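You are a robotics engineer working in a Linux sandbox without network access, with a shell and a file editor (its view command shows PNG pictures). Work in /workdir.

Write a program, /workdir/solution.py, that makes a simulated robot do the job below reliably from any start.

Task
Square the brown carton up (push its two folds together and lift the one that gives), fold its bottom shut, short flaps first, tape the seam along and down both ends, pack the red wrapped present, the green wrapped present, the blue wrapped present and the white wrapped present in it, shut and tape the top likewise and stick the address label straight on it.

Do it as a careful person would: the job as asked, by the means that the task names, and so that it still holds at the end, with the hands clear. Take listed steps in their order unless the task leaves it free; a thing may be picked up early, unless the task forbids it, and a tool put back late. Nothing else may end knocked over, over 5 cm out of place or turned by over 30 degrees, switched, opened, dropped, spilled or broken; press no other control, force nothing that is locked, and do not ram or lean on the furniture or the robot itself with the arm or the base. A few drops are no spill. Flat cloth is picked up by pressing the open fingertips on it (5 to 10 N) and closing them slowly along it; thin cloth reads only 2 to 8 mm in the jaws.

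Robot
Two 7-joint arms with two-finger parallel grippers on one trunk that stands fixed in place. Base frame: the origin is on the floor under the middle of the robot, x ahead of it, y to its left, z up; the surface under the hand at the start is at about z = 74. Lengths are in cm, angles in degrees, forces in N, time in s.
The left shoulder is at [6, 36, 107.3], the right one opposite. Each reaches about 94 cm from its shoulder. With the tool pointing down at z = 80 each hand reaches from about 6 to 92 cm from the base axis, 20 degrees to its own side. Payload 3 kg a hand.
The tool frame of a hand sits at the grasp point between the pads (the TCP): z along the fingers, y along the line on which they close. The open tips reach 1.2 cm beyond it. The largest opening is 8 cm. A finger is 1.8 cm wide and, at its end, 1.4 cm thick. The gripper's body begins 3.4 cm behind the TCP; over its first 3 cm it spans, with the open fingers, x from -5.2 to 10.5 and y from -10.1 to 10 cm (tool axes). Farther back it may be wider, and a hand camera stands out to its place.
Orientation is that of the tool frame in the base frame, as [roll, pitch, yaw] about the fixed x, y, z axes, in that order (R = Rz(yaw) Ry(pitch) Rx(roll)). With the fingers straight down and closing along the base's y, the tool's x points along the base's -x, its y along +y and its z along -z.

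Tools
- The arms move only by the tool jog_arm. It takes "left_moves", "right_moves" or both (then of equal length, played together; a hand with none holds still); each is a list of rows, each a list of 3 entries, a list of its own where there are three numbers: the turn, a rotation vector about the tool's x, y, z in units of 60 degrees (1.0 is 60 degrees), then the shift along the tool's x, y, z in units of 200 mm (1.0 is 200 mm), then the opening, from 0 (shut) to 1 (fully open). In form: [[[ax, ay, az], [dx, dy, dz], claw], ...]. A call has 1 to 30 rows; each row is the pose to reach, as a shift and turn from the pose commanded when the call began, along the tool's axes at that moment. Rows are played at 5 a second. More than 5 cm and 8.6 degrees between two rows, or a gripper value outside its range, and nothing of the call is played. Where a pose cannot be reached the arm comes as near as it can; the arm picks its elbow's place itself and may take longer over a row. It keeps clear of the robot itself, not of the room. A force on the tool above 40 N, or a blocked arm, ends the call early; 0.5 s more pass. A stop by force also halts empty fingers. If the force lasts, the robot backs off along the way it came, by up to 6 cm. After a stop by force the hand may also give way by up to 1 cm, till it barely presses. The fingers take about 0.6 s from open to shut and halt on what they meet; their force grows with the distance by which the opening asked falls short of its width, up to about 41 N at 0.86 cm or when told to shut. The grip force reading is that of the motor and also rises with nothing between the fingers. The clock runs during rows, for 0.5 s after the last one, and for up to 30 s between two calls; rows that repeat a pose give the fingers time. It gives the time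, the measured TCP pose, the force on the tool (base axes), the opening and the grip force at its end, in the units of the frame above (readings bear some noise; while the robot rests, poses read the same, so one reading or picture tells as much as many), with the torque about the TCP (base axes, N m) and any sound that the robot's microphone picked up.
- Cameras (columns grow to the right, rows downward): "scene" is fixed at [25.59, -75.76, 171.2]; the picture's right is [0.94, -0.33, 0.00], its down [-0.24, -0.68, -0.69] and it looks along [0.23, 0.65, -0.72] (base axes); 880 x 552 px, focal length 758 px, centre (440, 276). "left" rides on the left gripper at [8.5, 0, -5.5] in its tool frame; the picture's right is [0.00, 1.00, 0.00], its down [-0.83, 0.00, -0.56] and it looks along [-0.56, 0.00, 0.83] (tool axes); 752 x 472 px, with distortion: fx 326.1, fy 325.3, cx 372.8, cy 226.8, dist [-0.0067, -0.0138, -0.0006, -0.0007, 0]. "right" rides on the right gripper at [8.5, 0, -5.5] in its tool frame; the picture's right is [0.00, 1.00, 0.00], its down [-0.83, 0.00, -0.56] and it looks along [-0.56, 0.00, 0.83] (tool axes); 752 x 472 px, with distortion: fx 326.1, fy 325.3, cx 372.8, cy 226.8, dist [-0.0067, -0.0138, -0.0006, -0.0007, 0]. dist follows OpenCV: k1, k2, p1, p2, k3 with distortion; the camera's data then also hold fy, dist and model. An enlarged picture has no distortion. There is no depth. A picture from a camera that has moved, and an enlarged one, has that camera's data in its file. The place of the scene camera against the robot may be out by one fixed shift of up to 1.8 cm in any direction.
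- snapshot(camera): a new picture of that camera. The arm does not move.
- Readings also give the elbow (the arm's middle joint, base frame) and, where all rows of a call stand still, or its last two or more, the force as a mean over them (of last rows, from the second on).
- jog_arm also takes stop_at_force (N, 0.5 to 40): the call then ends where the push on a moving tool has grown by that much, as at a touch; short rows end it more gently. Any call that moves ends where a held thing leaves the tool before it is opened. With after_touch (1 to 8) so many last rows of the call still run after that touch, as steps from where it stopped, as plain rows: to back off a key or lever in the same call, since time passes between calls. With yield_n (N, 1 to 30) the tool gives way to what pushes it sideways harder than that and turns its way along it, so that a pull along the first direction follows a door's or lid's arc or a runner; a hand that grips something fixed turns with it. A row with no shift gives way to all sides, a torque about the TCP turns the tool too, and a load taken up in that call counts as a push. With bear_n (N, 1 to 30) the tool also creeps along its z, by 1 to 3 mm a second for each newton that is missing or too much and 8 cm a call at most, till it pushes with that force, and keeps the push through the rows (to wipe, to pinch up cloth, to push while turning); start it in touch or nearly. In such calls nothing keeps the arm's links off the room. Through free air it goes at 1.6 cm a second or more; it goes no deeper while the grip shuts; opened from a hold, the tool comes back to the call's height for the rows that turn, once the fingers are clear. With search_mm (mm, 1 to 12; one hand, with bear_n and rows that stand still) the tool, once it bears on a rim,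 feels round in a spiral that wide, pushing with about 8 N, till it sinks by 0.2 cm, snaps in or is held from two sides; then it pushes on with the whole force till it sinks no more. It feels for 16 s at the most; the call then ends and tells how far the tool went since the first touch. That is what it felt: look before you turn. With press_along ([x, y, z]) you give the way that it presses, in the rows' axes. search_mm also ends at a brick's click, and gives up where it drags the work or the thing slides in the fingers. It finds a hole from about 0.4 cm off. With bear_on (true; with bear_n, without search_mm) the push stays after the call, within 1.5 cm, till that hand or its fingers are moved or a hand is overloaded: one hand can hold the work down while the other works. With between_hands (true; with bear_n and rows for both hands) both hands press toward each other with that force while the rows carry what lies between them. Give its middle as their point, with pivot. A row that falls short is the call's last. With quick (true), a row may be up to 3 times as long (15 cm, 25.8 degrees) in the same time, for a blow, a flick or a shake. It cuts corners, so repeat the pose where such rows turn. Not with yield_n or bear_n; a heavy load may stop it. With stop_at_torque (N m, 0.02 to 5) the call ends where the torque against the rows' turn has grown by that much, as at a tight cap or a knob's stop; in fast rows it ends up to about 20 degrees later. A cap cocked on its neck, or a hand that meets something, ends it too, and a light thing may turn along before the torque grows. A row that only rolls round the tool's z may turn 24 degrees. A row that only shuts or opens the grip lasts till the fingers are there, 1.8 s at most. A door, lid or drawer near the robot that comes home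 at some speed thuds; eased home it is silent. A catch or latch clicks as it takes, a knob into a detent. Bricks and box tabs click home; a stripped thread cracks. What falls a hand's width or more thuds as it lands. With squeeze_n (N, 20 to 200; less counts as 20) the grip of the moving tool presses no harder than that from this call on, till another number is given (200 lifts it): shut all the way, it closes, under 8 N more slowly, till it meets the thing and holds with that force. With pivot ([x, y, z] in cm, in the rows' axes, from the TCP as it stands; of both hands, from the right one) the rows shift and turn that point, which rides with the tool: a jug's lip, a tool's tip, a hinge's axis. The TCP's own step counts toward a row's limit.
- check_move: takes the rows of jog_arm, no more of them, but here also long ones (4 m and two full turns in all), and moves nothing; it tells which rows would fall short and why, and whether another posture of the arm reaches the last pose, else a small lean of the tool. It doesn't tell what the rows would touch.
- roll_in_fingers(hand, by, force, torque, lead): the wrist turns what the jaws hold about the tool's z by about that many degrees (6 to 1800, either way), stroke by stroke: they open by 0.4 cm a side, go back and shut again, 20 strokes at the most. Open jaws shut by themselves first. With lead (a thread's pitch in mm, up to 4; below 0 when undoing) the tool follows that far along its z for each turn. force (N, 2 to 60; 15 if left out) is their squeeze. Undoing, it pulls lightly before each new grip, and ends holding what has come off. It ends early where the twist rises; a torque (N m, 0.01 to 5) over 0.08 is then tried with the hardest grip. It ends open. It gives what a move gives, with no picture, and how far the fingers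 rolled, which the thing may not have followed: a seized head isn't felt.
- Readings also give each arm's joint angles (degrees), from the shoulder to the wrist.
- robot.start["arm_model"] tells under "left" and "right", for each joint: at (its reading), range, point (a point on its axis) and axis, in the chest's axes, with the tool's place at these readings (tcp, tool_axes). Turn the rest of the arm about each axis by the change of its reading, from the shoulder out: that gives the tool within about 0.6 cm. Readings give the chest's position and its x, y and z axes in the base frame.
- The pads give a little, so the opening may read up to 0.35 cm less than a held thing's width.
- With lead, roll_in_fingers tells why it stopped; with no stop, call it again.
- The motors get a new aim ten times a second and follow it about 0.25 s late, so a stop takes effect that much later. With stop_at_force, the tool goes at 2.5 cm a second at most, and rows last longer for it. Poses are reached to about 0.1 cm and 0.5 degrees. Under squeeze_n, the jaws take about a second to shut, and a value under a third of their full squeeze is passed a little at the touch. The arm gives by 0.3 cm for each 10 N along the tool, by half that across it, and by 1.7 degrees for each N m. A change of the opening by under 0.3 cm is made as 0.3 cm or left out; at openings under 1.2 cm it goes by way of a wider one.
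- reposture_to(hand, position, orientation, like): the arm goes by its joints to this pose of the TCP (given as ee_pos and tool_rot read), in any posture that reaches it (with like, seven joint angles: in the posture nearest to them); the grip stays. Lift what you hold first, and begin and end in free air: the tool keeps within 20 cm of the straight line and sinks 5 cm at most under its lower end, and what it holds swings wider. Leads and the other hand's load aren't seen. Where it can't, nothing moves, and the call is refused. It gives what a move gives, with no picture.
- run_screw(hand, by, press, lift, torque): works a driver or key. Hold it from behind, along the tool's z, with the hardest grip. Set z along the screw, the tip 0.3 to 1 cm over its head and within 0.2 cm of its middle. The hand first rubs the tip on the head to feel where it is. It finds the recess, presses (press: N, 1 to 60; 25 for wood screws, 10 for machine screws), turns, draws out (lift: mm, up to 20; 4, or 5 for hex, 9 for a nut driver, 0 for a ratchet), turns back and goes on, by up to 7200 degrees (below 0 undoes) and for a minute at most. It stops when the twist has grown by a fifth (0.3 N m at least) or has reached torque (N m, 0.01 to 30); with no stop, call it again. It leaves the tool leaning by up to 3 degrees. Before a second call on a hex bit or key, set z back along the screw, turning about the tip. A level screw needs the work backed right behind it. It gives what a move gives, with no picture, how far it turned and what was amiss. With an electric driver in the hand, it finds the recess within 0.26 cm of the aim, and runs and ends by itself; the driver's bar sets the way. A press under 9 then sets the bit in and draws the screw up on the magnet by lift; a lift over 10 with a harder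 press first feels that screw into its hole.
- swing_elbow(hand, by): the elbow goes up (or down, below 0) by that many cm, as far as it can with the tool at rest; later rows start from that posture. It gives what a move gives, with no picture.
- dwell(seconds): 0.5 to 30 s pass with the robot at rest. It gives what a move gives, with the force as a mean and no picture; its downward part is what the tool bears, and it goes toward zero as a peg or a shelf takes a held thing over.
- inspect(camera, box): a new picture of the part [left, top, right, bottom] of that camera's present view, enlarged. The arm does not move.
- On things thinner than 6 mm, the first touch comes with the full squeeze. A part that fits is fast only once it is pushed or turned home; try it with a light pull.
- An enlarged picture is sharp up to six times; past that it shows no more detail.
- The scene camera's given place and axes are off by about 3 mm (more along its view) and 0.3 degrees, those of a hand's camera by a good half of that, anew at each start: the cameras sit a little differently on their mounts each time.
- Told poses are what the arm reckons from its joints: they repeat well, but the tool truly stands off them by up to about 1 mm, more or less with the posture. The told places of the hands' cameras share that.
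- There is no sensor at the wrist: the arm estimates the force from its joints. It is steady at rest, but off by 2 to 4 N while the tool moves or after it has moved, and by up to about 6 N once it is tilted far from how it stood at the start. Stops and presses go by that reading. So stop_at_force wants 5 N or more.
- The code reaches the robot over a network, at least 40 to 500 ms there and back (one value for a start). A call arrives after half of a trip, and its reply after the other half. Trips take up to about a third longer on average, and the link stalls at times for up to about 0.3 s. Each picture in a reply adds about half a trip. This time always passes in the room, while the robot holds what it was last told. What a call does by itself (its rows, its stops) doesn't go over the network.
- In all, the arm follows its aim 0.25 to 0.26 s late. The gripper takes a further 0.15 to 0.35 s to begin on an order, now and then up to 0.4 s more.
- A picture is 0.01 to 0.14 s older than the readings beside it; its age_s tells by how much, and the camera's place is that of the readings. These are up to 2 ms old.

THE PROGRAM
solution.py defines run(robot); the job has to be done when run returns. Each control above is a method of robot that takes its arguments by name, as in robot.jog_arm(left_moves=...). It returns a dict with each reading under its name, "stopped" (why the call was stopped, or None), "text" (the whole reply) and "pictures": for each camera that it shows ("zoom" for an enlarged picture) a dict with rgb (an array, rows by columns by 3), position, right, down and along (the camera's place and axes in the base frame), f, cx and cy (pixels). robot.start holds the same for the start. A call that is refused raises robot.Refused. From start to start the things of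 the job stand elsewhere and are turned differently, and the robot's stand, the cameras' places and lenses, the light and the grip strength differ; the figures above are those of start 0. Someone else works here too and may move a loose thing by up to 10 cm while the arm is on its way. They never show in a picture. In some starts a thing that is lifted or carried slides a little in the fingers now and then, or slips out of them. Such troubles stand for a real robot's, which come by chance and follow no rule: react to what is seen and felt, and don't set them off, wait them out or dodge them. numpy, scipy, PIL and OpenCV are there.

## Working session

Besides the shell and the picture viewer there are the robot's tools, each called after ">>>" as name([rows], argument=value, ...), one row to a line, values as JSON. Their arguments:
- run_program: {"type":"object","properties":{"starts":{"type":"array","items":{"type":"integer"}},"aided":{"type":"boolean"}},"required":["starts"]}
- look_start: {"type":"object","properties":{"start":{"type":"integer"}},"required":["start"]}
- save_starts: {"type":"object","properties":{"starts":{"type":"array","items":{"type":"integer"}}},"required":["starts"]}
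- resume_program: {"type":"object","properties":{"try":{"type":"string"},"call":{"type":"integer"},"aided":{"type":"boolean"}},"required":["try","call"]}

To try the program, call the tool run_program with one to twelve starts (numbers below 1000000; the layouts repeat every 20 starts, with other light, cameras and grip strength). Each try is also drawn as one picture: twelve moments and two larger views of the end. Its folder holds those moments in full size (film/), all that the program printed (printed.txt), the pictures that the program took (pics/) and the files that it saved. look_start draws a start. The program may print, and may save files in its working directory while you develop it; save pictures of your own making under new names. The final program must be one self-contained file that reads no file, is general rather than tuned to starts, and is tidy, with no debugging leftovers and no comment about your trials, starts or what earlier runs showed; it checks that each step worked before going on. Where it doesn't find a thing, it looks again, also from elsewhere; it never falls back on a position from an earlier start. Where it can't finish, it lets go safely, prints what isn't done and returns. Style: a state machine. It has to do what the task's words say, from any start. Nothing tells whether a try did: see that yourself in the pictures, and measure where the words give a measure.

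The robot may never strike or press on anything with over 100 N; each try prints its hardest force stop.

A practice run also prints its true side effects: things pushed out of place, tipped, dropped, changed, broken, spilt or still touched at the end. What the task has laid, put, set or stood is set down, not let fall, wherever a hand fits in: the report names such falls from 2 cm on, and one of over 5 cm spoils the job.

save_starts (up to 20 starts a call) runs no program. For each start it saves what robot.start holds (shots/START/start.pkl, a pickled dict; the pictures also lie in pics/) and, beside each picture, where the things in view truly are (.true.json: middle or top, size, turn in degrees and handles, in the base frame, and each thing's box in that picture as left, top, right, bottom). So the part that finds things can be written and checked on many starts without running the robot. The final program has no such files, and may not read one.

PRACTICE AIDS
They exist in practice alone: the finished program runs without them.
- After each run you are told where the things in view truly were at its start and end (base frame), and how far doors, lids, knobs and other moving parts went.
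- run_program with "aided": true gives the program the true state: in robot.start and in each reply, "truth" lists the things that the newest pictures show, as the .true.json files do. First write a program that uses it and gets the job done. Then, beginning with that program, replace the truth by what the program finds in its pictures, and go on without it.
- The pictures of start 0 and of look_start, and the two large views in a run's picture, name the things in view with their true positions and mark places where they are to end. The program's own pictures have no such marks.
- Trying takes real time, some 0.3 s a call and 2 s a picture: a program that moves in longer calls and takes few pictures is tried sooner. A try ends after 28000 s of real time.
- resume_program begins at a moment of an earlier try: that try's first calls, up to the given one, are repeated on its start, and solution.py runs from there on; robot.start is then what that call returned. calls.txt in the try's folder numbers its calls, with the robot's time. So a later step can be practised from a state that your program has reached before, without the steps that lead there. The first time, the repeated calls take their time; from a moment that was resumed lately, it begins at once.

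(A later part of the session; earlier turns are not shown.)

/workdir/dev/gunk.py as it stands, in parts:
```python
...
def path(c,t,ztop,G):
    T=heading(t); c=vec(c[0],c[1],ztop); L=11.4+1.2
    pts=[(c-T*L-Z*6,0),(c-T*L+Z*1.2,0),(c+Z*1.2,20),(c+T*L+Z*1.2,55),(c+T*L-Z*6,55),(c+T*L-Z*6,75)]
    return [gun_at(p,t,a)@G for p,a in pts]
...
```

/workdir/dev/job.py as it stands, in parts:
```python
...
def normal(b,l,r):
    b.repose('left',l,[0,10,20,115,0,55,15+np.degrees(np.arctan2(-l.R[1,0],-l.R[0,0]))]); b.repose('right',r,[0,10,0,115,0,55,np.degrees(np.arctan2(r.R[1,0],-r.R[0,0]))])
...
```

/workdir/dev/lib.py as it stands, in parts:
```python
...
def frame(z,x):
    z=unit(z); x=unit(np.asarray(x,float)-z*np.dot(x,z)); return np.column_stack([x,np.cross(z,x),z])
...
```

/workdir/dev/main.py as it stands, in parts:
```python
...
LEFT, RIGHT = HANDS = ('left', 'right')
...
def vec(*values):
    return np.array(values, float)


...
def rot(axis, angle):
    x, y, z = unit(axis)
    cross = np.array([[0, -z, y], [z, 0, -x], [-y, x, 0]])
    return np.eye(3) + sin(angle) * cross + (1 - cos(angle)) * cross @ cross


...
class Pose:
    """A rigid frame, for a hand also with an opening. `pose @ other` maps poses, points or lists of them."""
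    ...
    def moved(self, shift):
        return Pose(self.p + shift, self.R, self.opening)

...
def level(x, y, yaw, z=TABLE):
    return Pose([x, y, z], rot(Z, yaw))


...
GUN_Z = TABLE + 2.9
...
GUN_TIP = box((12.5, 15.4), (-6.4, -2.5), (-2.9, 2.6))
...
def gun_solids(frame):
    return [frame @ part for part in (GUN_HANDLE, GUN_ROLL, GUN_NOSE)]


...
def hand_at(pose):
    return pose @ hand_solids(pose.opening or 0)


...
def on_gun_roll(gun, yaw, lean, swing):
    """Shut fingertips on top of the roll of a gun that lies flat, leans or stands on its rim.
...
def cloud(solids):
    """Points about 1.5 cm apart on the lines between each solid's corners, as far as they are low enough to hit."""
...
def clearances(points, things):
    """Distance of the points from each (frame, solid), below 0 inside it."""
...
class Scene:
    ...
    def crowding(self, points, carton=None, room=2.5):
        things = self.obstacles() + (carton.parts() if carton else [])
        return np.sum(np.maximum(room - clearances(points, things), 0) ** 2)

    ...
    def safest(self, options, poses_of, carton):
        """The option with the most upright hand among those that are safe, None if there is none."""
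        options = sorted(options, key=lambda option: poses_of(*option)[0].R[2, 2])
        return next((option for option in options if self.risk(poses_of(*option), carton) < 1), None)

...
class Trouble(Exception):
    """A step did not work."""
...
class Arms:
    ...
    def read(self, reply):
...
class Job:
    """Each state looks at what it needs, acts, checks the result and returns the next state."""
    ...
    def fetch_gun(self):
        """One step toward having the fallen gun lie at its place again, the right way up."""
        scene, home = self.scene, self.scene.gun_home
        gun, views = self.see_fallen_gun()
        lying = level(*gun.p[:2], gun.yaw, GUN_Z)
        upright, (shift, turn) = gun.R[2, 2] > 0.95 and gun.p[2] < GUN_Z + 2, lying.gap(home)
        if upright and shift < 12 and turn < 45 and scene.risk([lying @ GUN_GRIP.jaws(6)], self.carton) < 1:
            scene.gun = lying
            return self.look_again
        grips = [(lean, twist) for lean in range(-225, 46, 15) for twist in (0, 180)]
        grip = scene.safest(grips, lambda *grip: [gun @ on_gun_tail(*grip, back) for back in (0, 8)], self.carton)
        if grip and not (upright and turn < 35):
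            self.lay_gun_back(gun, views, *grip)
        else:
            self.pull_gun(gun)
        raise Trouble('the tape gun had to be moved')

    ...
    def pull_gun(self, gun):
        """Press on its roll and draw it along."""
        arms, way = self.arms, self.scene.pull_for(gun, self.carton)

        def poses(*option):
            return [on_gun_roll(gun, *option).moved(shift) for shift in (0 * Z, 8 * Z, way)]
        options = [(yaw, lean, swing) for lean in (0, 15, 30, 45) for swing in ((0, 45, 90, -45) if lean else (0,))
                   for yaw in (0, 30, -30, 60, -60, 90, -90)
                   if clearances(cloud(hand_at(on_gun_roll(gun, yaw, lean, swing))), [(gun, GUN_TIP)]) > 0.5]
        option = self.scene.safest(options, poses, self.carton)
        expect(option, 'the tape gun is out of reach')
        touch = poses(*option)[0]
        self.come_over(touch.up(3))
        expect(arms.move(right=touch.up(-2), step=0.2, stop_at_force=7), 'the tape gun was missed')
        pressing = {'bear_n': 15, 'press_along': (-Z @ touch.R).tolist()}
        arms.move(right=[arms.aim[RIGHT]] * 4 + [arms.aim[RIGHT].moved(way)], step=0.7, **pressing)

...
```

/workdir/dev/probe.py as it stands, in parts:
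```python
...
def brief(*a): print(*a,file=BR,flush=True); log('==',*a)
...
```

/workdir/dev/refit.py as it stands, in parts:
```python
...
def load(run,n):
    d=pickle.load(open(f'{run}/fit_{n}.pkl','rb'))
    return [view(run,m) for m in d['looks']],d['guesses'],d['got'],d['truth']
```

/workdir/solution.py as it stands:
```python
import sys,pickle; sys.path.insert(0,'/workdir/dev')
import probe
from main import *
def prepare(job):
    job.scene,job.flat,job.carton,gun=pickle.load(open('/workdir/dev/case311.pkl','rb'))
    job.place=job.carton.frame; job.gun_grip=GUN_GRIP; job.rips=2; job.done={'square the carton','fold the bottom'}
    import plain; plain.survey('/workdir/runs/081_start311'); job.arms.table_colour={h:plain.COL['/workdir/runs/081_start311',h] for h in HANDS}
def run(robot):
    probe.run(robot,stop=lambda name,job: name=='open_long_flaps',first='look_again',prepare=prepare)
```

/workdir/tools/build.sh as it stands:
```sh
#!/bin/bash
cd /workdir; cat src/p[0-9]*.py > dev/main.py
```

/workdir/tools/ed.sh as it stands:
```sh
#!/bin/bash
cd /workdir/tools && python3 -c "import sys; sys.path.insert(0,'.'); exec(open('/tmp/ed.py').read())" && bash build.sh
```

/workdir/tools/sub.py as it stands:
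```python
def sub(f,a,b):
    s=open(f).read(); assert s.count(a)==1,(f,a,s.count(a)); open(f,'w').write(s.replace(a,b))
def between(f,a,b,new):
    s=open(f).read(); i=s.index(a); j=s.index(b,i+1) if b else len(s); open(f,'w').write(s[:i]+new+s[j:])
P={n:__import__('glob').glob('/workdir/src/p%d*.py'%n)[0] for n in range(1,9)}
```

>>> resume_program(try="081_start311", call=185, aided=true)

```text
start 311: the program ran to its end; ended at 686 s after 215 calls; force stops 0; side effects: none; picture: runs/083_start311/film.png
truly, at the start (base frame, cm): brown carton middle [57.1, -8.1, 74.2], turned -91.0 degrees; wrapped present middle [46.5, 19.7, 76.5], turned 93.0 degrees; brown carton inside top [52.7, -8.0, 81.8], turned -91.0 degrees; wrapped present middle [46.6, 29.7, 76.7], turned 86.0 degrees; wrapped present middle [54.9, 19.6, 76.2], turned 88.0 degrees; wrapped present middle [55.0, 29.6, 76.4], turned 95.0 degrees; address label middle [66.6, 20.1, 81.5], turned -94.0 degrees; brown carton back wall middle [56.9, -23.1, 75.1], turned to 178.0 degrees (shut 90.0, open 0.0); brown carton back bottom flap middle [48.0, -22.9, 75.1], turned to 0.0 degrees (shut 90.0, open 0.0); brown carton front bottom flap middle [48.3, -7.9, 74.2], turned to 0.0 degrees (shut 90.0, open 0.0); brown carton left wall middle [57.2, -4.6, 74.8], turned to 2.0 degrees (shut 90.0, open 0.0); brown carton left bottom flap middle [48.7, -4.4, 74.8], turned to 0.0 degrees (shut 90.0, open 0.0); brown carton right wall middle [56.8, -26.6, 74.4], turned to 2.0 degrees (shut 90.0, open 0.0); brown carton right bottom flap middle [48.3, -26.4, 74.4], turned to -0.0 degrees (shut 90.0, open 0.0); brown carton back top flap middle [65.8, -23.2, 75.1], turned to 0.0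 degrees (shut 90.0, open 0.0); brown carton front top flap middle [66.0, -8.3, 74.2], turned to 0.0 degrees (shut 90.0, open 0.0)
truly, at the end (base frame, cm): brown carton middle [48.0, -5.2, 79.2], turned 24.0 degrees; wrapped present middle [46.5, 19.7, 76.5], turned 93.0 degrees; brown carton inside top [51.1, -12.2, 74.8], turned 24.0 degrees; wrapped present middle [46.6, 29.7, 76.7], turned 86.0 degrees; wrapped present middle [54.9, 19.6, 76.2], turned 88.0 degrees; wrapped present middle [55.0, 29.6, 76.4], turned 95.0 degrees; address label middle [66.6, 20.1, 81.5], turned -94.0 degrees; brown carton front top flap middle [48.0, -5.2, 88.1], turned to 0.2 degrees (shut 90.0, open 0.0); brown carton left top flap middle [41.1, -16.6, 87.7], turned to -0.9 degrees (shut 90.0, open 0.0); brown carton back top flap middle [54.7, -19.0, 88.1], turned to 0.9 degrees (shut 90.0, open 0.0); brown carton right top flap middle [61.6, -7.7, 87.7], turned to 1.2 degrees (shut 90.0, open 0.0); brown carton left wall middle [41.1, -16.6, 79.2], turned to 87.4 degrees (shut 90.0, open 0.0); brown carton back wall middle [54.8, -19.0, 79.2], turned to 92.6 degrees (shut 90.0, open 0.0); brown carton right wall middle [61.7, -7.6, 79.2], turned to 87.4 degrees (shut 90.0, open 0.0); brown carton left bottom flap middle [44.6, -14.9, 74.6], turned to 89.9 degrees (shut 90.0, open 0.0); brown carton front bottom flap middle [49.6, -8.7, 74.2], turned to 90.3 degrees (shut 90.0, open 0.0)
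truly, parts that move: brown carton back wall turns from 90 (shut) to 0 (open) degrees: 178 at the start, 92.5 to 178 on the way, 92.6 at the end; brown carton back bottom flap turns from 90 (shut) to 0 (open) degrees: 0 at the start, 0 to 90.2 on the way, 90.1 at the end; brown carton front bottom flap turns from 90 (shut) to 0 (open) degrees: 0 at the start, 0 to 90.3 on the way, 90.3 at the end; brown carton left wall turns from 90 (shut) to 0 (open) degrees: 2 at the start, 2 to 87.5 on the way, 87.4 at the end; brown carton left bottom flap turns from 90 (shut) to 0 (open) degrees: 0 at the start, 0 to 90 on the way, 89.9 at the end; brown carton right wall turns from 90 (shut) to 0 (open) degrees: 2 at the start, 2 to 87.5 on the way, 87.4 at the end; brown carton right bottom flap turns from 90 (shut) to 0 (open) degrees: -0 at the start, -0 to 90 on the way, 89.9 at the end; brown carton back top flap turns from 90 (shut) to 0 (open) degrees: 0 at the start, 0 to 0.9 on the way, 0.9 at the end
fetch_gun: the tape gun had to be moved
fetch_gun: the tape gun had to be moved
fetch_gun: the tape gun had to be moved
fetch_gun: the tape gun had to be moved
fetch_gun: the tape gun had to be moved
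```

```bash
cd /workdir; grep -v "find_\|swing" runs/083_start311/brief.txt | cut -c1-200; grep -c swi runs/083_start311/log.txt; grep "see_fallen_gun" runs/083_start311/log.txt | head -14 | cut -c1-220
```

```text
>look_again #0 t325 
>fetch_gun #0 t325 
 #21 fallen [62.2,-19.5,79.2] x[-0.82,-0.4,0.42] z[0.5,-0.85,0.15] true ([62.2, -19.7, 78.9], -150.0, 90) [7, 14, 21] 2s
TROUBLE #26 fetch_gun the tape gun had to be moved
>look_again #28 t378 
>fetch_gun #28 t378 
 #52 fallen [65.4,-25.6,76.4] x[-0.55,-0.83,0.07] z[-0.12,-0.0,-0.99] true ([65.3, -25.5, 76.7], -123.0, 176) [38, 45, 52] 2s
TROUBLE #57 fetch_gun the tape gun had to be moved
>look_again #59 t432 
>fetch_gun #59 t432 
 #83 fallen [67.8,-29.3,76.4] x[-0.41,-0.91,-0.02] z[-0.07,0.05,-1.0] true ([67.6, -29.3, 76.9], -115.0, 180) [69, 76, 83] 2s
TROUBLE #88 fetch_gun the tape gun had to be moved
>look_again #90 t488 
>fetch_gun #90 t488 
 #114 fallen [58.1,-40.6,76.1] x[-0.42,-0.9,0.13] z[-0.06,-0.12,-0.99] true ([57.9, -40.3, 76.7], -115.0, 176) [100, 107, 114] 2s
TROUBLE #119 fetch_gun the tape gun had to be moved
>look_again #121 t539 
>fetch_gun #121 t539 
 #145 fallen [56.3,-42.3,76.2] x[-0.41,-0.91,0.07] z[-0.07,-0.05,-1.0] true ([56.0, -42.2, 76.7], -115.0, 176) [131, 138, 145] 2s
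 #149 fallen [56.3,-42.2,76.2] x[-0.41,-0.91,0.07] z[-0.03,-0.06,-1.0] true ([56.0, -42.2, 76.7], -115.0, 176) [131, 138, 145, 149] 0s
TROUBLE #160 fetch_gun the tape gun had to be moved
>look_again #160 t611 
>fetch_gun #160 t611 
 #185 fallen [57.6,-43.1,76.7] x[1.0,0.08,-0.0] z[-0.0,0.02,1.0] true ([57.4, -43.0, 76.9], 5.0, 0) [171, 178, 185] 2s
>look_again #185 t636 
 #194 carton [51.3,-12.2,23.6] z91 sh3 L[92,90] S[90,90] m0.85 | err [0.1,0.1,0.0] -0.4 th88 [90,90,90,90]
>check_taped #194 t646 
 #197 carton [51.3,-12.2,23.6] z91 sh4 L[93,91] S[90,90] m0.84 | err [0.1,0.1,0.0] -0.4 th88 [90,90,90,90]
>turn_over #197 t648 
 #215 carton [51.7,-11.7,23.3] z84 sh-3 L[1,0] S[4,-2] m0.85 | err [0.4,0.2,0.0] -0.7 th87 [0,1,-1,1]
>open_long_flaps #215 t686 
END #215 t686 real641 elbow39/54 margin(11, 'rJ4#157') done3
0
#1 t329  overview:1313 see_fallen_gun:1586 | l[54.5,16.0,116.8] F[-1,0,-1] o7.75 g0 q[14,14,4,84,9,112,20] | r[50.7,-26.0,118.4] F[-2,0,-1] o8.01 g0 q[-1,-9,11,110,4,94,10]
#2 snapshot left overview:1316 see_fallen_gun:1586
#3 snapshot right overview:1316 see_fallen_gun:1586
#4 t332  see_fallen_gun:1594 fetch_gun:1605 | l[49.0,27.6,114.2] F[0,-2,-2] o7.75 g0 q[10,-12,1,120,-1,87,-25] | r[59.1,-27.1,114.8] F[-2,0,0] o8.01 g0 q[0,0,10,106,-1,81,-28]
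#5 t334  see_fallen_gun:1594 fetch_gun:1605 | l[45.7,34.6,112.6] F[2,0,-3] o7.75 g0 q[10,-27,-6,137,-5,73,-52] | r[64.1,-27.8,112.7] F[-2,-1,1] o8.01 g0 q[-1,6,10,102,-2,73,-53]
#6 t335  see_fallen_gun:1594 fetch_gun:1605 | l[44.6,36.8,112.0] F[0,0,-1] o7.75 g0 q[10,-31,-10,141,-5,70,-62] | r[65.8,-27.9,112.0] F[-2,0,1] o8.01 g0 q[-2,8,10,101,-1,71,-61]
#7 snapshot right see_fallen_gun:1596 fetch_gun:1605
#8 t337  see_fallen_gun:1594 fetch_gun:1605 | l[44.6,36.9,112.0] F[0,0,-2] o7.75 g0 q[10,-31,-10,141,-5,70,-62] | r[64.8,-26.6,112.0] F[-2,-1,0] o8.01 g0 q[0,7,10,103,-1,70,-52]
#9 t338  see_fallen_gun:1594 fetch_gun:1605 | l[44.6,36.9,112.0] F[0,-1,-2] o7.75 g0 q[10,-31,-10,141,-5,70,-62] | r[62.9,-23.8,112.0] F[-1,-2,0] o8.01 g0 q[2,4,11,106,-1,70,-34]
#10 t339  see_fallen_gun:1594 fetch_gun:1605 | l[44.6,36.9,112.0] F[0,0,-2] o7.75 g0 q[10,-31,-10,141,-5,70,-62] | r[61.1,-21.1,112.0] F[-2,-2,0] o8.01 g0 q[4,2,12,109,0,69,-15]
#11 t340  see_fallen_gun:1594 fetch_gun:1605 | l[44.6,36.9,112.0] F[0,-1,-2] o7.75 g0 q[10,-31,-10,141,-5,70,-62] | r[59.2,-18.4,111.9] F[-2,-2,0] o8.01 g0 q[5,0,13,111,0,68,3]
#12 t341  see_fallen_gun:1594 fetch_gun:1605 | l[44.6,36.9,112.0] F[0,0,-3] o7.75 g0 q[10,-31,-10,141,-5,70,-62] | r[57.3,-15.7,112.0] F[-1,-1,-1] o8.01 g0 q[7,-1,15,113,0,68,22]
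#13 t342  see_fallen_gun:1594 fetch_gun:1605 | l[44.6,36.9,112.0] F[0,0,-3] o7.75 g0 q[10,-31,-10,141,-5,70,-62] | r[57.3,-15.7,112.0] F[-2,0,-1] o8.01 g0 q[7,-1,15,113,0,68,22]
#14 snapshot right see_fallen_gun:1596 fetch_gun:1605
```

View /workdir/runs/083_start311/film.png

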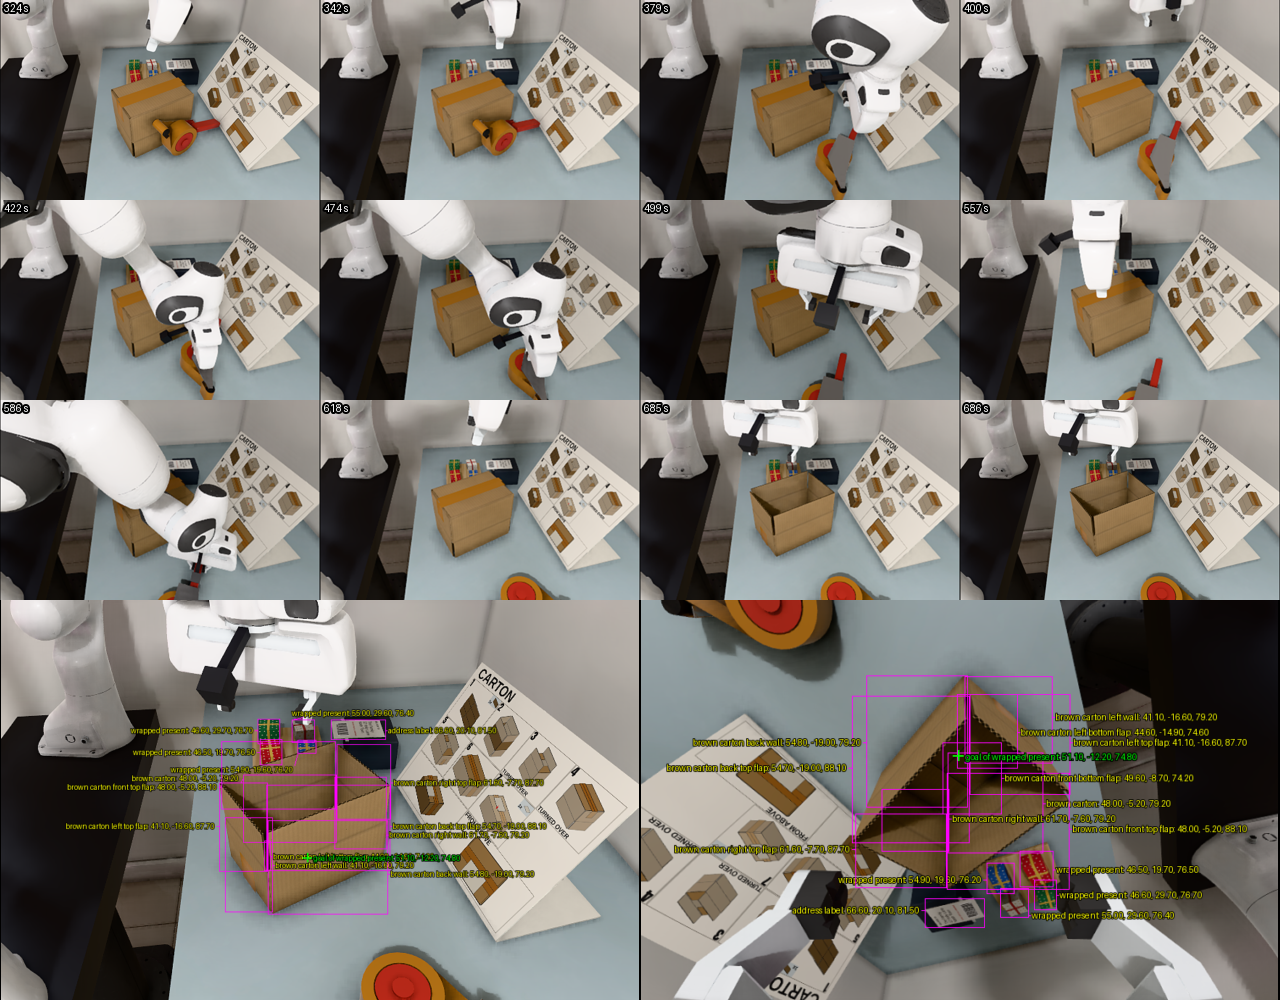

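```bash
cd /workdir; grep -h "fallen" runs/0[6-8]*/brief.txt | awk '{print}' | grep -v "\], \[.*, .*, .*, .*\]" | wc -l; python3 - <<'EOF'
import glob,re,pickle,sys
sys.path.insert(0,'/workdir/dev')
from main import *
# first sighting after each drop, in the carton's frame
for run in sorted(glob.glob('/workdir/runs/0[6-8]*')):
    try: L=open(run+'/brief.txt').read().split('\n')
    except: continue
    new=True; sab=any('sabotage' in l for l in L); n=0; out=[]
    for l in L:
        if l.startswith('>take_gun') or l.startswith('>tape'): new=True
        m=re.search(r'#(\d+) fallen .* true \(\[(.*?)\], (\S+), (\d+)\)',l)
        if m and new: out.append((m.group(2),m.group(3),m.group(4))); new=False
    k=sum('had to be moved' in l for l in L)
    if out: print(run[-12:],'S' if sab else 'N',out,k,L[-2][-6:])
EOF
```

```text
111
062_start128 N [('50.3, -51.2, 76.9', '27.0', '0'), ('59.8, -26.8, 102.5', '-57.0', '89')] 0  done2
062_start134 N [('82.7, -25.9, 78.9', '154.0', '90')] 0  done2
062_start136 N [('56.7, -56.3, 76.9', '47.0', '0'), ('87.3, -26.3, 76.7', '-50.0', '176')] 0  done2
064_start141 N [('56.0, -47.0, 76.9', '32.0', '0')] 0  done3
064_start146 N [('61.6, -44.8, 76.7', '-4.0', '176')] 1 done10
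065_start161 S [('51.1, -36.6, 78.9', '27.0', '90'), ('28.8, -23.5, 97.2', '11.0', '93')] 1  done8
065_start162 S [('52.7, -21.5, 76.7', '-23.0', '176')] 2 done10
065_start165 S [('52.8, -39.3, 76.9', '-18.0', '0')] 1 done10
065_start166 S [('56.9, -35.9, 81.5', '-90.0', '90')] 4 done10
065_start168 S [('51.3, -43.7, 76.9', '8.0', '0')] 0 done10
065_start169 S [('59.7, -46.2, 76.9', '-12.0', '0'), ('48.7, -48.3, 76.9', '-15.0', '0')] 0 done10
065_start172 S [('71.1, -11.3, 76.7', '-121.0', '176')] 4  done8
065_start173 S [('56.3, -34.9, 76.9', '30.0', '0')] 0 done10
065_start176 S [('58.7, -45.0, 76.9', '9.0', '0')] 0 done10
065_start177 S [('39.4, -34.7, 76.9', '-14.0', '0')] 1 done10
065_start179 S [('34.4, -17.1, 76.9', '-42.0', '0')] 2 done10
066_start188 N [('52.2, -45.4, 76.9', '1.0', '0')] 0  done8
067_start194 N [('56.8, -40.5, 76.9', '-22.0', '0')] 0  done9
074_start197 N [('53.9, -30.7, 76.9', '-14.0', '0')] 1  done3
080_start269 N [('59.8, -43.2, 76.7', '-16.0', '176')] 2 done10
080_start272 N [('54.2, -42.8, 76.9', '-17.0', '0'), ('53.3, -44.6, 76.9', '-16.0', '0')] 0 done10
080_start297 N [('42.9, -40.5, 76.9', '14.0', '0')] 0 done10
082_start311 N [('62.2, -19.7, 78.9', '-150.0', '90')] 0  done2
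083_start311 N [('62.2, -19.7, 78.9', '-150.0', '90')] 5  done3
```

```bash
cd /workdir; cat > dev/simfetch.py <<'EOF'
"""Kinematic play-through of the gun recovery from random flat poses."""
import sys,glob,pickle,time; sys.path.insert(0,'/workdir/dev')
from main import *
import main as M
class Done(BaseException): pass
def states():
    out={}
    for f in sorted(glob.glob('/workdir/runs/0[78]*/state_*.pkl')):
        run=f.split('/')[-2]; lay=int(run.split('start')[1])%20
        if ('>tape #%s '%f.split('_')[-2]) not in open(f.rsplit('/',1)[0]+'/brief.txt').read(): continue
        d=pickle.load(open(f,'rb'))
        if d['state']=='tape' and d['job']['carton']: out[lay,d['job']['carton'].frame.p[2]>88]=d['job']
    return out
def play(jd,gun):
    job=Job.__new__(Job); job.__dict__.update(jd); job.scene=copy(job.scene); job.scene.gun=None; log=[]; st={'gun':gun}
    job.see_fallen_gun=lambda: (st['gun'],[])
    def lay(gun,views,lean,twist):
        home=job.scene.gun_home; log.append('L'); st['gun']=level(max(home.p[0],55),home.p[1],-15 if twist else home.yaw,GUN_Z)
    job.lay_gun_back=lay
    class A:
        aim={RIGHT:Pose()} if False else {}
        def move(s,right=None,**k):
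            if 'bear_n' in k:
                way=right[-1].p-right[0].p; st['gun']=st['gun'].moved(way); log.append('P%.0f'%np.linalg.norm(way))
            else: s.aim[RIGHT]=right[-1] if isinstance(right,list) else right
            return 'stop_at_force' in k and k['stop_at_force']==7
    job.arms=A()
    for i in range(9):
        try: job.fetch_gun(); return True,log
        except Trouble as e:
            if 'moved' not in str(e): return False,log+[str(e)]
        if log[-1]=='P0': return False,log
    return False,log
if __name__=='__main__':
    S=states(); print(len(S)); rng=np.random.default_rng(int(sys.argv[1])); t0=time.time(); n=bad=0; steps=[]
    while time.time()-t0<float(sys.argv[2]):
        key=list(S)[rng.integers(len(S))]; jd=S[key]; sc=jd['scene']; c=jd['carton']
        p=c.frame@vec(rng.uniform(-20,20),rng.uniform(-38,-10),0); flip=rng.random()<0.5
        gun=level(*p[:2],rng.normal(-10,70),GUN_Z)@Pose([0,0,0],rot(X,180*flip))
        pts=cloud(gun_solids(gun)); others=copy(sc); others.gun=None
        if others.crowding(pts,c,0.1)>0 or (gun@vec(3,0,0))[0]<sc.edge+2: continue
        ok,log=play(jd,gun); n+=1; bad+=not ok; steps.append(len(log))
        if not ok: print(key,'gun',np.round(gun.p[:2]),round(gun.yaw),'flip' if flip else 'up','home',np.round(sc.gun_home.p[:2]),round(sc.gun_home.yaw),'carton',np.round(c.frame.p[:2]),'leaf',np.round(sc.leaflet.p[:2]),log,flush=True)
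    print(n,bad,np.bincount(steps))
EOF
(python3 dev/simfetch.py 1 200 > /tmp/a.txt 2>&1 &) ; python3 dev/simfetch.py 2 200; sleep 8; cat /tmp/a.txt
```

```text
26
325 0 [ 31 241  48   4   1]
26
306 0 [ 36 210  50  10]
```

```bash
cd /workdir; cat > /tmp/t.py <<'EOF'
import sys; sys.path.insert(0,'/workdir/dev')
from simfetch import *
S=states(); rng=np.random.default_rng(int(sys.argv[1])); t0=time.time(); n=bad=0
while time.time()-t0<200:
    key=list(S)[rng.integers(len(S))]; jd=S[key]; sc=jd['scene']; c=jd['carton']
    p=c.frame@vec(rng.uniform(-18,18),rng.uniform(-20,-10),0); roll=rng.choice([90,-90])+rng.normal(0,8)
    yaw=c.frame.yaw+rng.choice([0,180])+rng.normal(0,20)
    gun=level(*p[:2],yaw,0)@Pose([0,0,0],rot(Y,rng.choice([-24,0,15] if roll<0 else [-8,0]))@rot(X,roll))
    gun=gun.up(TABLE-np.concatenate(gun_solids(gun))[:,2].min())
    pts=cloud(gun_solids(gun)); others=copy(sc); others.gun=None
    if others.crowding(pts,c,0.0)>0 or (gun@vec(3,0,0))[0]<sc.edge+2: continue
    job=Job.__new__(Job); job.__dict__.update(jd); job.scene=others; job.see_fallen_gun=lambda: (gun,[])
    def stop(*a): raise Trouble('ok')
    job.lay_gun_back=job.come_over=stop; job.arms=None; n+=1
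    try: job.fetch_gun()
    except Trouble as e:
        if str(e)!='ok': bad+=1; k=c.frame.inv()@gun; print(key,np.round(k.p[:2]),round(k.yaw),round(roll),np.round(gun.R[2],1),e,flush=True)
print(n,bad)
EOF
(python3 /tmp/t.py 1 > /tmp/a.txt 2>&1 &) ; python3 /tmp/t.py 2; sleep 8; cat /tmp/a.txt
```

```text
(19, np.True_) [ 10. -13.] -148 84 [0.1 1.  0.1] the tape gun is out of reach
86 1
89 0
```

```bash
cd /workdir; cat > /tmp/ed.py <<'EOF'
from sub import *
sub(P[8],'''            scene.gun = lying
''','''            scene.gun, self.setbacks['fetch_gun'] = lying, 0
''')
between(P[8],'        options = [(yaw, lean, swing) for lean','        option = self.scene.safest(options','''        leans = [(0, 0)] + [(lean, swing) for lean in (15, 30, 45) for swing in (0, 45, 90, 135, -45)]
        options = [(yaw, *lean) for lean in leans for yaw in (0, 30, -30, 60, -60, 90, -90)
                   if clearances(cloud(hand_at(on_gun_roll(gun, yaw, *lean))), [(gun, GUN_TIP)]) > 0.5]
''')
EOF
tools/ed.sh; cd dev; python3 mock.py | tail -12; python3 simfetch.py 3 20; cd ..; awk 'length>120' dev/main.py; cp dev/main.py solution.py; cp dev/main.py dev/main_084.py
```

```text
hold_flaps_shut 276 570
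take_gun 281 579
   (expect) the tape gun was missed
tape 287 592
   (expect) the roller missed the lid
check_taped 321 670
tidy_gun 324 675
take_label 324 675
lay_label 333 699
press_label 342 717
stand_clear 357 744
{'pack the white present', 'tape the bottom', 'stick the label on', 'square the carton', 'pack the green present', 'pack the red present', 'fold the bottom', 'tape the top', 'pack the blue present', 'put the tape gun back', 'fold the top'} 358 744.8000000000002
26
14 0 [2 7 5]
```

>>> run_program(starts=[312,313,314,315,316,317,318,319,320,321,322,323])

```text
start 312: the program ran to its end; ended at 965 s after 550 calls; force stops 0; side effects: none; picture: runs/084_start312/film.png
truly, at the start (base frame, cm): brown carton middle [59.6, -0.7, 74.2], turned -111.0 degrees; wrapped present middle [58.5, 28.7, 76.5], turned -162.0 degrees; brown carton inside top [55.4, 0.8, 81.8], turned -111.0 degrees; wrapped present middle [48.9, 26.0, 76.7], turned -169.0 degrees; wrapped present middle [56.3, 36.8, 76.2], turned -167.0 degrees; wrapped present middle [46.6, 34.1, 76.4], turned -160.0 degrees; address label middle [70.4, 19.5, 81.5], turned -90.0 degrees; brown carton back wall middle [54.3, -14.8, 75.1], turned to 178.0 degrees (shut 90.0, open 0.0); brown carton back top flap middle [62.6, -17.9, 75.1], turned to 0.0 degrees (shut 90.0, open 0.0); brown carton right wall middle [53.1, -18.1, 74.4], turned to 2.0 degrees (shut 90.0, open 0.0); brown carton right top flap middle [61.0, -21.1, 74.4], turned to -0.0 degrees (shut 90.0, open 0.0); present board middle [52.6, 31.4, 74.4], turned -165.0 degrees; brown carton back bottom flap middle [46.0, -11.6, 75.1], turned to 0.0 degrees (shut 90.0, open 0.0); brown carton right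 bottom flap middle [45.1, -15.0, 74.4], turned to -0.0 degrees (shut 90.0, open 0.0); brown carton front top flap middle [67.9, -3.9, 74.2], turned to 0.0 degrees (shut 90.0, open 0.0); brown carton left wall middle [60.8, 2.5, 74.8], turned to 2.0 degrees (shut 90.0, open 0.0)
truly, at the end (base frame, cm): brown carton middle [52.9, 10.8, 79.2], turned 6.0 degrees; address label middle [53.4, 6.8, 84.5], turned -83.0 degrees; brown carton front top flap middle [53.3, 7.0, 84.3], turned to 90.3 degrees (shut 90.0, open 0.0); brown carton back top flap middle [54.8, -0.6, 84.3], turned to 90.1 degrees (shut 90.0, open 0.0); brown carton left top flap middle [46.7, 2.6, 83.9], turned to 90.0 degrees (shut 90.0, open 0.0); brown carton right top flap middle [61.4, 3.9, 83.9], turned to 90.0 degrees (shut 90.0, open 0.0); brown carton back wall middle [55.2, -4.4, 79.2], turned to 92.6 degrees (shut 90.0, open 0.0); brown carton left wall middle [43.0, 2.0, 79.2], turned to 87.4 degrees (shut 90.0, open 0.0); brown carton right wall middle [65.2, 4.4, 79.2], turned to 87.4 degrees (shut 90.0, open 0.0); label feeder middle [73.0, 19.5, 77.7], turned -90.0 degrees; red tape gun middle [54.8, -46.7, 76.9], turned 14.0 degrees; present board middle [52.6, 31.4, 74.4], turned -165.0 degrees
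truly, parts that move: brown carton back wall turns from 90 (shut) to 0 (open) degrees: 178 at the start, 45.7 to 178 on the way, 92.6 at the end; brown carton back top flap turns from 90 (shut) to 0 (open) degrees: 0 at the start, -125 to 90.3 on the way, 90.1 at the end; brown carton right wall turns from 90 (shut) to 0 (open) degrees: 2 at the start, 2 to 134.3 on the way, 87.4 at the end; brown carton right top flap turns from 90 (shut) to 0 (open) degrees: -0 at the start, -0 to 118.3 on the way, 90 at the end; brown carton back bottom flap turns from 90 (shut) to 0 (open) degrees: 0 at the start, -16.5 to 90.3 on the way, 90 at the end; brown carton right bottom flap turns from 90 (shut) to 0 (open) degrees: -0 at the start, -0 to 121.5 on the way, 89.7 at the end; brown carton front top flap turns from 90 (shut) to 0 (open) degrees: 0 at the start, -125.9 to 90.3 on the way, 90.3 at the end; brown carton left wall turns from 90 (shut) to 0 (open) degrees: 2 at the start, 2 to 134.3 on the way, 87.4 at the end
tape: stopped in row 23 (right hand): the held thing left the tool
pack: stopped in row 3 (left hand): the held thing left the tool
raise_long_flaps: the long flaps do not stay upright
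All done.

start 313: the program ran to its end; ended at 803 s after 408 calls; force stops 0; side effects: none; picture: runs/084_start313/film.png
truly, at the start (base frame, cm): brown carton middle [47.8, 4.8, 74.2], turned -63.0 degrees; wrapped present middle [45.5, 41.4, 76.5], turned -40.0 degrees; brown carton inside top [43.8, 2.8, 81.8], turned -63.0 degrees; wrapped present middle [52.8, 34.6, 76.7], turned -47.0 degrees; wrapped present middle [39.8, 35.3, 76.2], turned -45.0 degrees; wrapped present middle [47.1, 28.4, 76.4], turned -38.0 degrees; address label middle [67.4, 27.0, 81.5], turned -106.0 degrees; present board middle [46.3, 34.9, 74.4], turned -43.0 degrees; brown carton left bottom flap middle [38.6, 4.1, 74.8], turned to 0.0 degrees (shut 90.0, open 0.0); brown carton front bottom flap middle [39.8, 0.8, 74.2], turned to 0.0 degrees (shut 90.0, open 0.0); brown carton back bottom flap middle [46.6, -12.6, 75.1], turned to 0.0 degrees (shut 90.0, open 0.0); brown carton left wall middle [46.2, 7.9, 74.8], turned to 2.0 degrees (shut 90.0, open 0.0); brown carton back wall middle [54.5, -8.6, 75.1], turned to 178.0 degrees (shut 90.0, open 0.0); label feeder middle [69.9, 26.3, 77.7], turned -106.0 degrees; brown carton right bottom flap middle [48.5, -15.5, 74.4], turned to -0.0 degrees (shut 90.0, open 0.0); brown carton right wall middle [56.1, -11.7, 74.4], turned to 2.0 degrees (shut 90.0, open 0.0)
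truly, at the end (base frame, cm): brown carton middle [52.3, 14.6, 79.2], turned 3.0 degrees; address label middle [52.6, 10.7, 84.5], turned -86.0 degrees; brown carton front top flap middle [52.5, 10.8, 84.3], turned to 90.3 degrees (shut 90.0, open 0.0); brown carton back top flap middle [53.6, 3.1, 84.3], turned to 90.1 degrees (shut 90.0, open 0.0); brown carton left top flap middle [45.7, 6.7, 83.9], turned to 90.0 degrees (shut 90.0, open 0.0); brown carton right top flap middle [60.4, 7.3, 83.9], turned to 90.0 degrees (shut 90.0, open 0.0); brown carton back wall middle [53.8, -0.7, 79.2], turned to 92.6 degrees (shut 90.0, open 0.0); brown carton left wall middle [41.9, 6.3, 79.2], turned to 87.4 degrees (shut 90.0, open 0.0); brown carton right wall middle [64.2, 7.6, 79.2], turned to 87.4 degrees (shut 90.0, open 0.0); brown carton back bottom flap middle [53.6, 3.1, 74.2], turned to 90.0 degrees (shut 90.0, open 0.0); red tape gun middle [54.6, -33.0, 76.9], turned 28.0 degrees; label feeder middle [69.9, 26.2, 77.7], turned -106.0 degrees; present board middle [46.3, 34.9, 74.4], turned -43.0 degrees
truly, parts that move: brown carton left bottom flap turns from 90 (shut) to 0 (open) degrees: 0 at the start, 0 to 99.8 on the way, 89.7 at the end; brown carton front bottom flap turns from 90 (shut) to 0 (open) degrees: 0 at the start, -5.7 to 90.3 on the way, 90 at the end; brown carton back bottom flap turns from 90 (shut) to 0 (open) degrees: 0 at the start, -18.8 to 90.3 on the way, 90 at the end; brown carton left wall turns from 90 (shut) to 0 (open) degrees: 2 at the start, 2 to 134.7 on the way, 87.4 at the end; brown carton back wall turns from 90 (shut) to 0 (open) degrees: 178 at the start, 45.3 to 178 on the way, 92.6 at the end; brown carton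 right bottom flap turns from 90 (shut) to 0 (open) degrees: -0 at the start, -0 to 113.2 on the way, 89.7 at the end; brown carton right wall turns from 90 (shut) to 0 (open) degrees: 2 at the start, 2 to 134.7 on the way, 87.4 at the end; brown carton left top flap turns from 90 (shut) to 0 (open) degrees: 0 at the start, -0.4 to 118.2 on the way, 90 at the end
All done.

start 314: the program ran to its end; ended at 952 s after 396 calls; force stops 0; side effects: none; picture: runs/084_start314/film.png
truly, at the start (base frame, cm): brown carton middle [54.5, -5.8, 74.2], turned -65.0 degrees; wrapped present middle [42.8, 34.8, 76.5], turned 37.0 degrees; brown carton inside top [50.5, -7.7, 81.8], turned -65.0 degrees; wrapped present middle [51.1, 40.4, 76.7], turned 30.0 degrees; wrapped present middle [47.5, 27.8, 76.2], turned 32.0 degrees; wrapped present middle [55.8, 33.5, 76.4], turned 39.0 degrees; address label middle [72.1, 29.7, 81.5], turned -88.0 degrees; present board middle [49.3, 34.1, 74.4], turned 34.0 degrees; brown carton back wall middle [60.9, -19.4, 75.1], turned to 178.0 degrees (shut 90.0, open 0.0); brown carton back top flap middle [69.0, -15.5, 75.1], turned to 0.0 degrees (shut 90.0, open 0.0); label feeder middle [74.7, 29.8, 77.7], turned -88.0 degrees; brown carton front top flap middle [62.5, -2.0, 74.2], turned to 0.0 degrees (shut 90.0, open 0.0); brown carton right wall middle [62.5, -22.5, 74.4], turned to 2.0 degrees (shut 90.0, open 0.0); brown carton right top flap middle [70.1, -18.9, 74.4], turned to -0.0 degrees (shut 90.0, open 0.0); brown carton left wall middle [53.0, -2.6, 74.8], turned to 2.0 degrees (shut 90.0, open 0.0); brown carton left top flap middle [60.7, 1.0, 74.8], turned to 0.0 degrees (shut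 90.0, open 0.0)
truly, at the end (base frame, cm): brown carton middle [52.4, 13.2, 79.2], turned 7.0 degrees; address label middle [52.8, 9.4, 84.5], turned -83.0 degrees; brown carton front top flap middle [52.9, 9.4, 84.3], turned to 90.3 degrees (shut 90.0, open 0.0); brown carton back top flap middle [54.4, 1.8, 84.3], turned to 90.1 degrees (shut 90.0, open 0.0); brown carton left top flap middle [46.3, 4.9, 83.9], turned to 90.0 degrees (shut 90.0, open 0.0); brown carton right top flap middle [61.0, 6.3, 83.9], turned to 90.0 degrees (shut 90.0, open 0.0); brown carton back wall middle [54.9, -2.0, 79.2], turned to 92.5 degrees (shut 90.0, open 0.0); brown carton left wall middle [42.5, 4.3, 79.2], turned to 87.4 degrees (shut 90.0, open 0.0); brown carton right wall middle [64.8, 6.9, 79.2], turned to 87.5 degrees (shut 90.0, open 0.0); red tape gun middle [59.9, -40.8, 76.9], turned -9.0 degrees; carton leaflet middle [87.6, -2.1, 87.3], turned -84.0 degrees; present board middle [49.3, 34.1, 74.4], turned 34.0 degrees; label feeder middle [74.7, 29.8, 77.7], turned -88.0 degrees
truly, parts that move: brown carton back wall turns from 90 (shut) to 0 (open) degrees: 178 at the start, 45 to 178 on the way, 92.5 at the end; brown carton back top flap turns from 90 (shut) to 0 (open) degrees: 0 at the start, -125.1 to 90.3 on the way, 90.1 at the end; brown carton front top flap turns from 90 (shut) to 0 (open) degrees: 0 at the start, -125.5 to 90.3 on the way, 90.3 at the end; brown carton right wall turns from 90 (shut) to 0 (open) degrees: 2 at the start, 2 to 135 on the way, 87.5 at the end; brown carton right top flap turns from 90 (shut) to 0 (open) degrees: -0 at the start, -0 to 118.7 on the way, 90 at the end; brown carton left wall turns from 90 (shut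) to 0 (open) degrees: 2 at the start, 2 to 135 on the way, 87.4 at the end; brown carton left top flap turns from 90 (shut) to 0 (open) degrees: 0 at the start, -0.4 to 118.8 on the way, 90 at the end; brown carton back bottom flap turns from 90 (shut) to 0 (open) degrees: 0 at the start, -18.5 to 90.3 on the way, 90 at the end
All done.

start 315: the program ran to its end; ended at 962 s after 452 calls; force stops 0; side effects: none; picture: runs/084_start315/film.png
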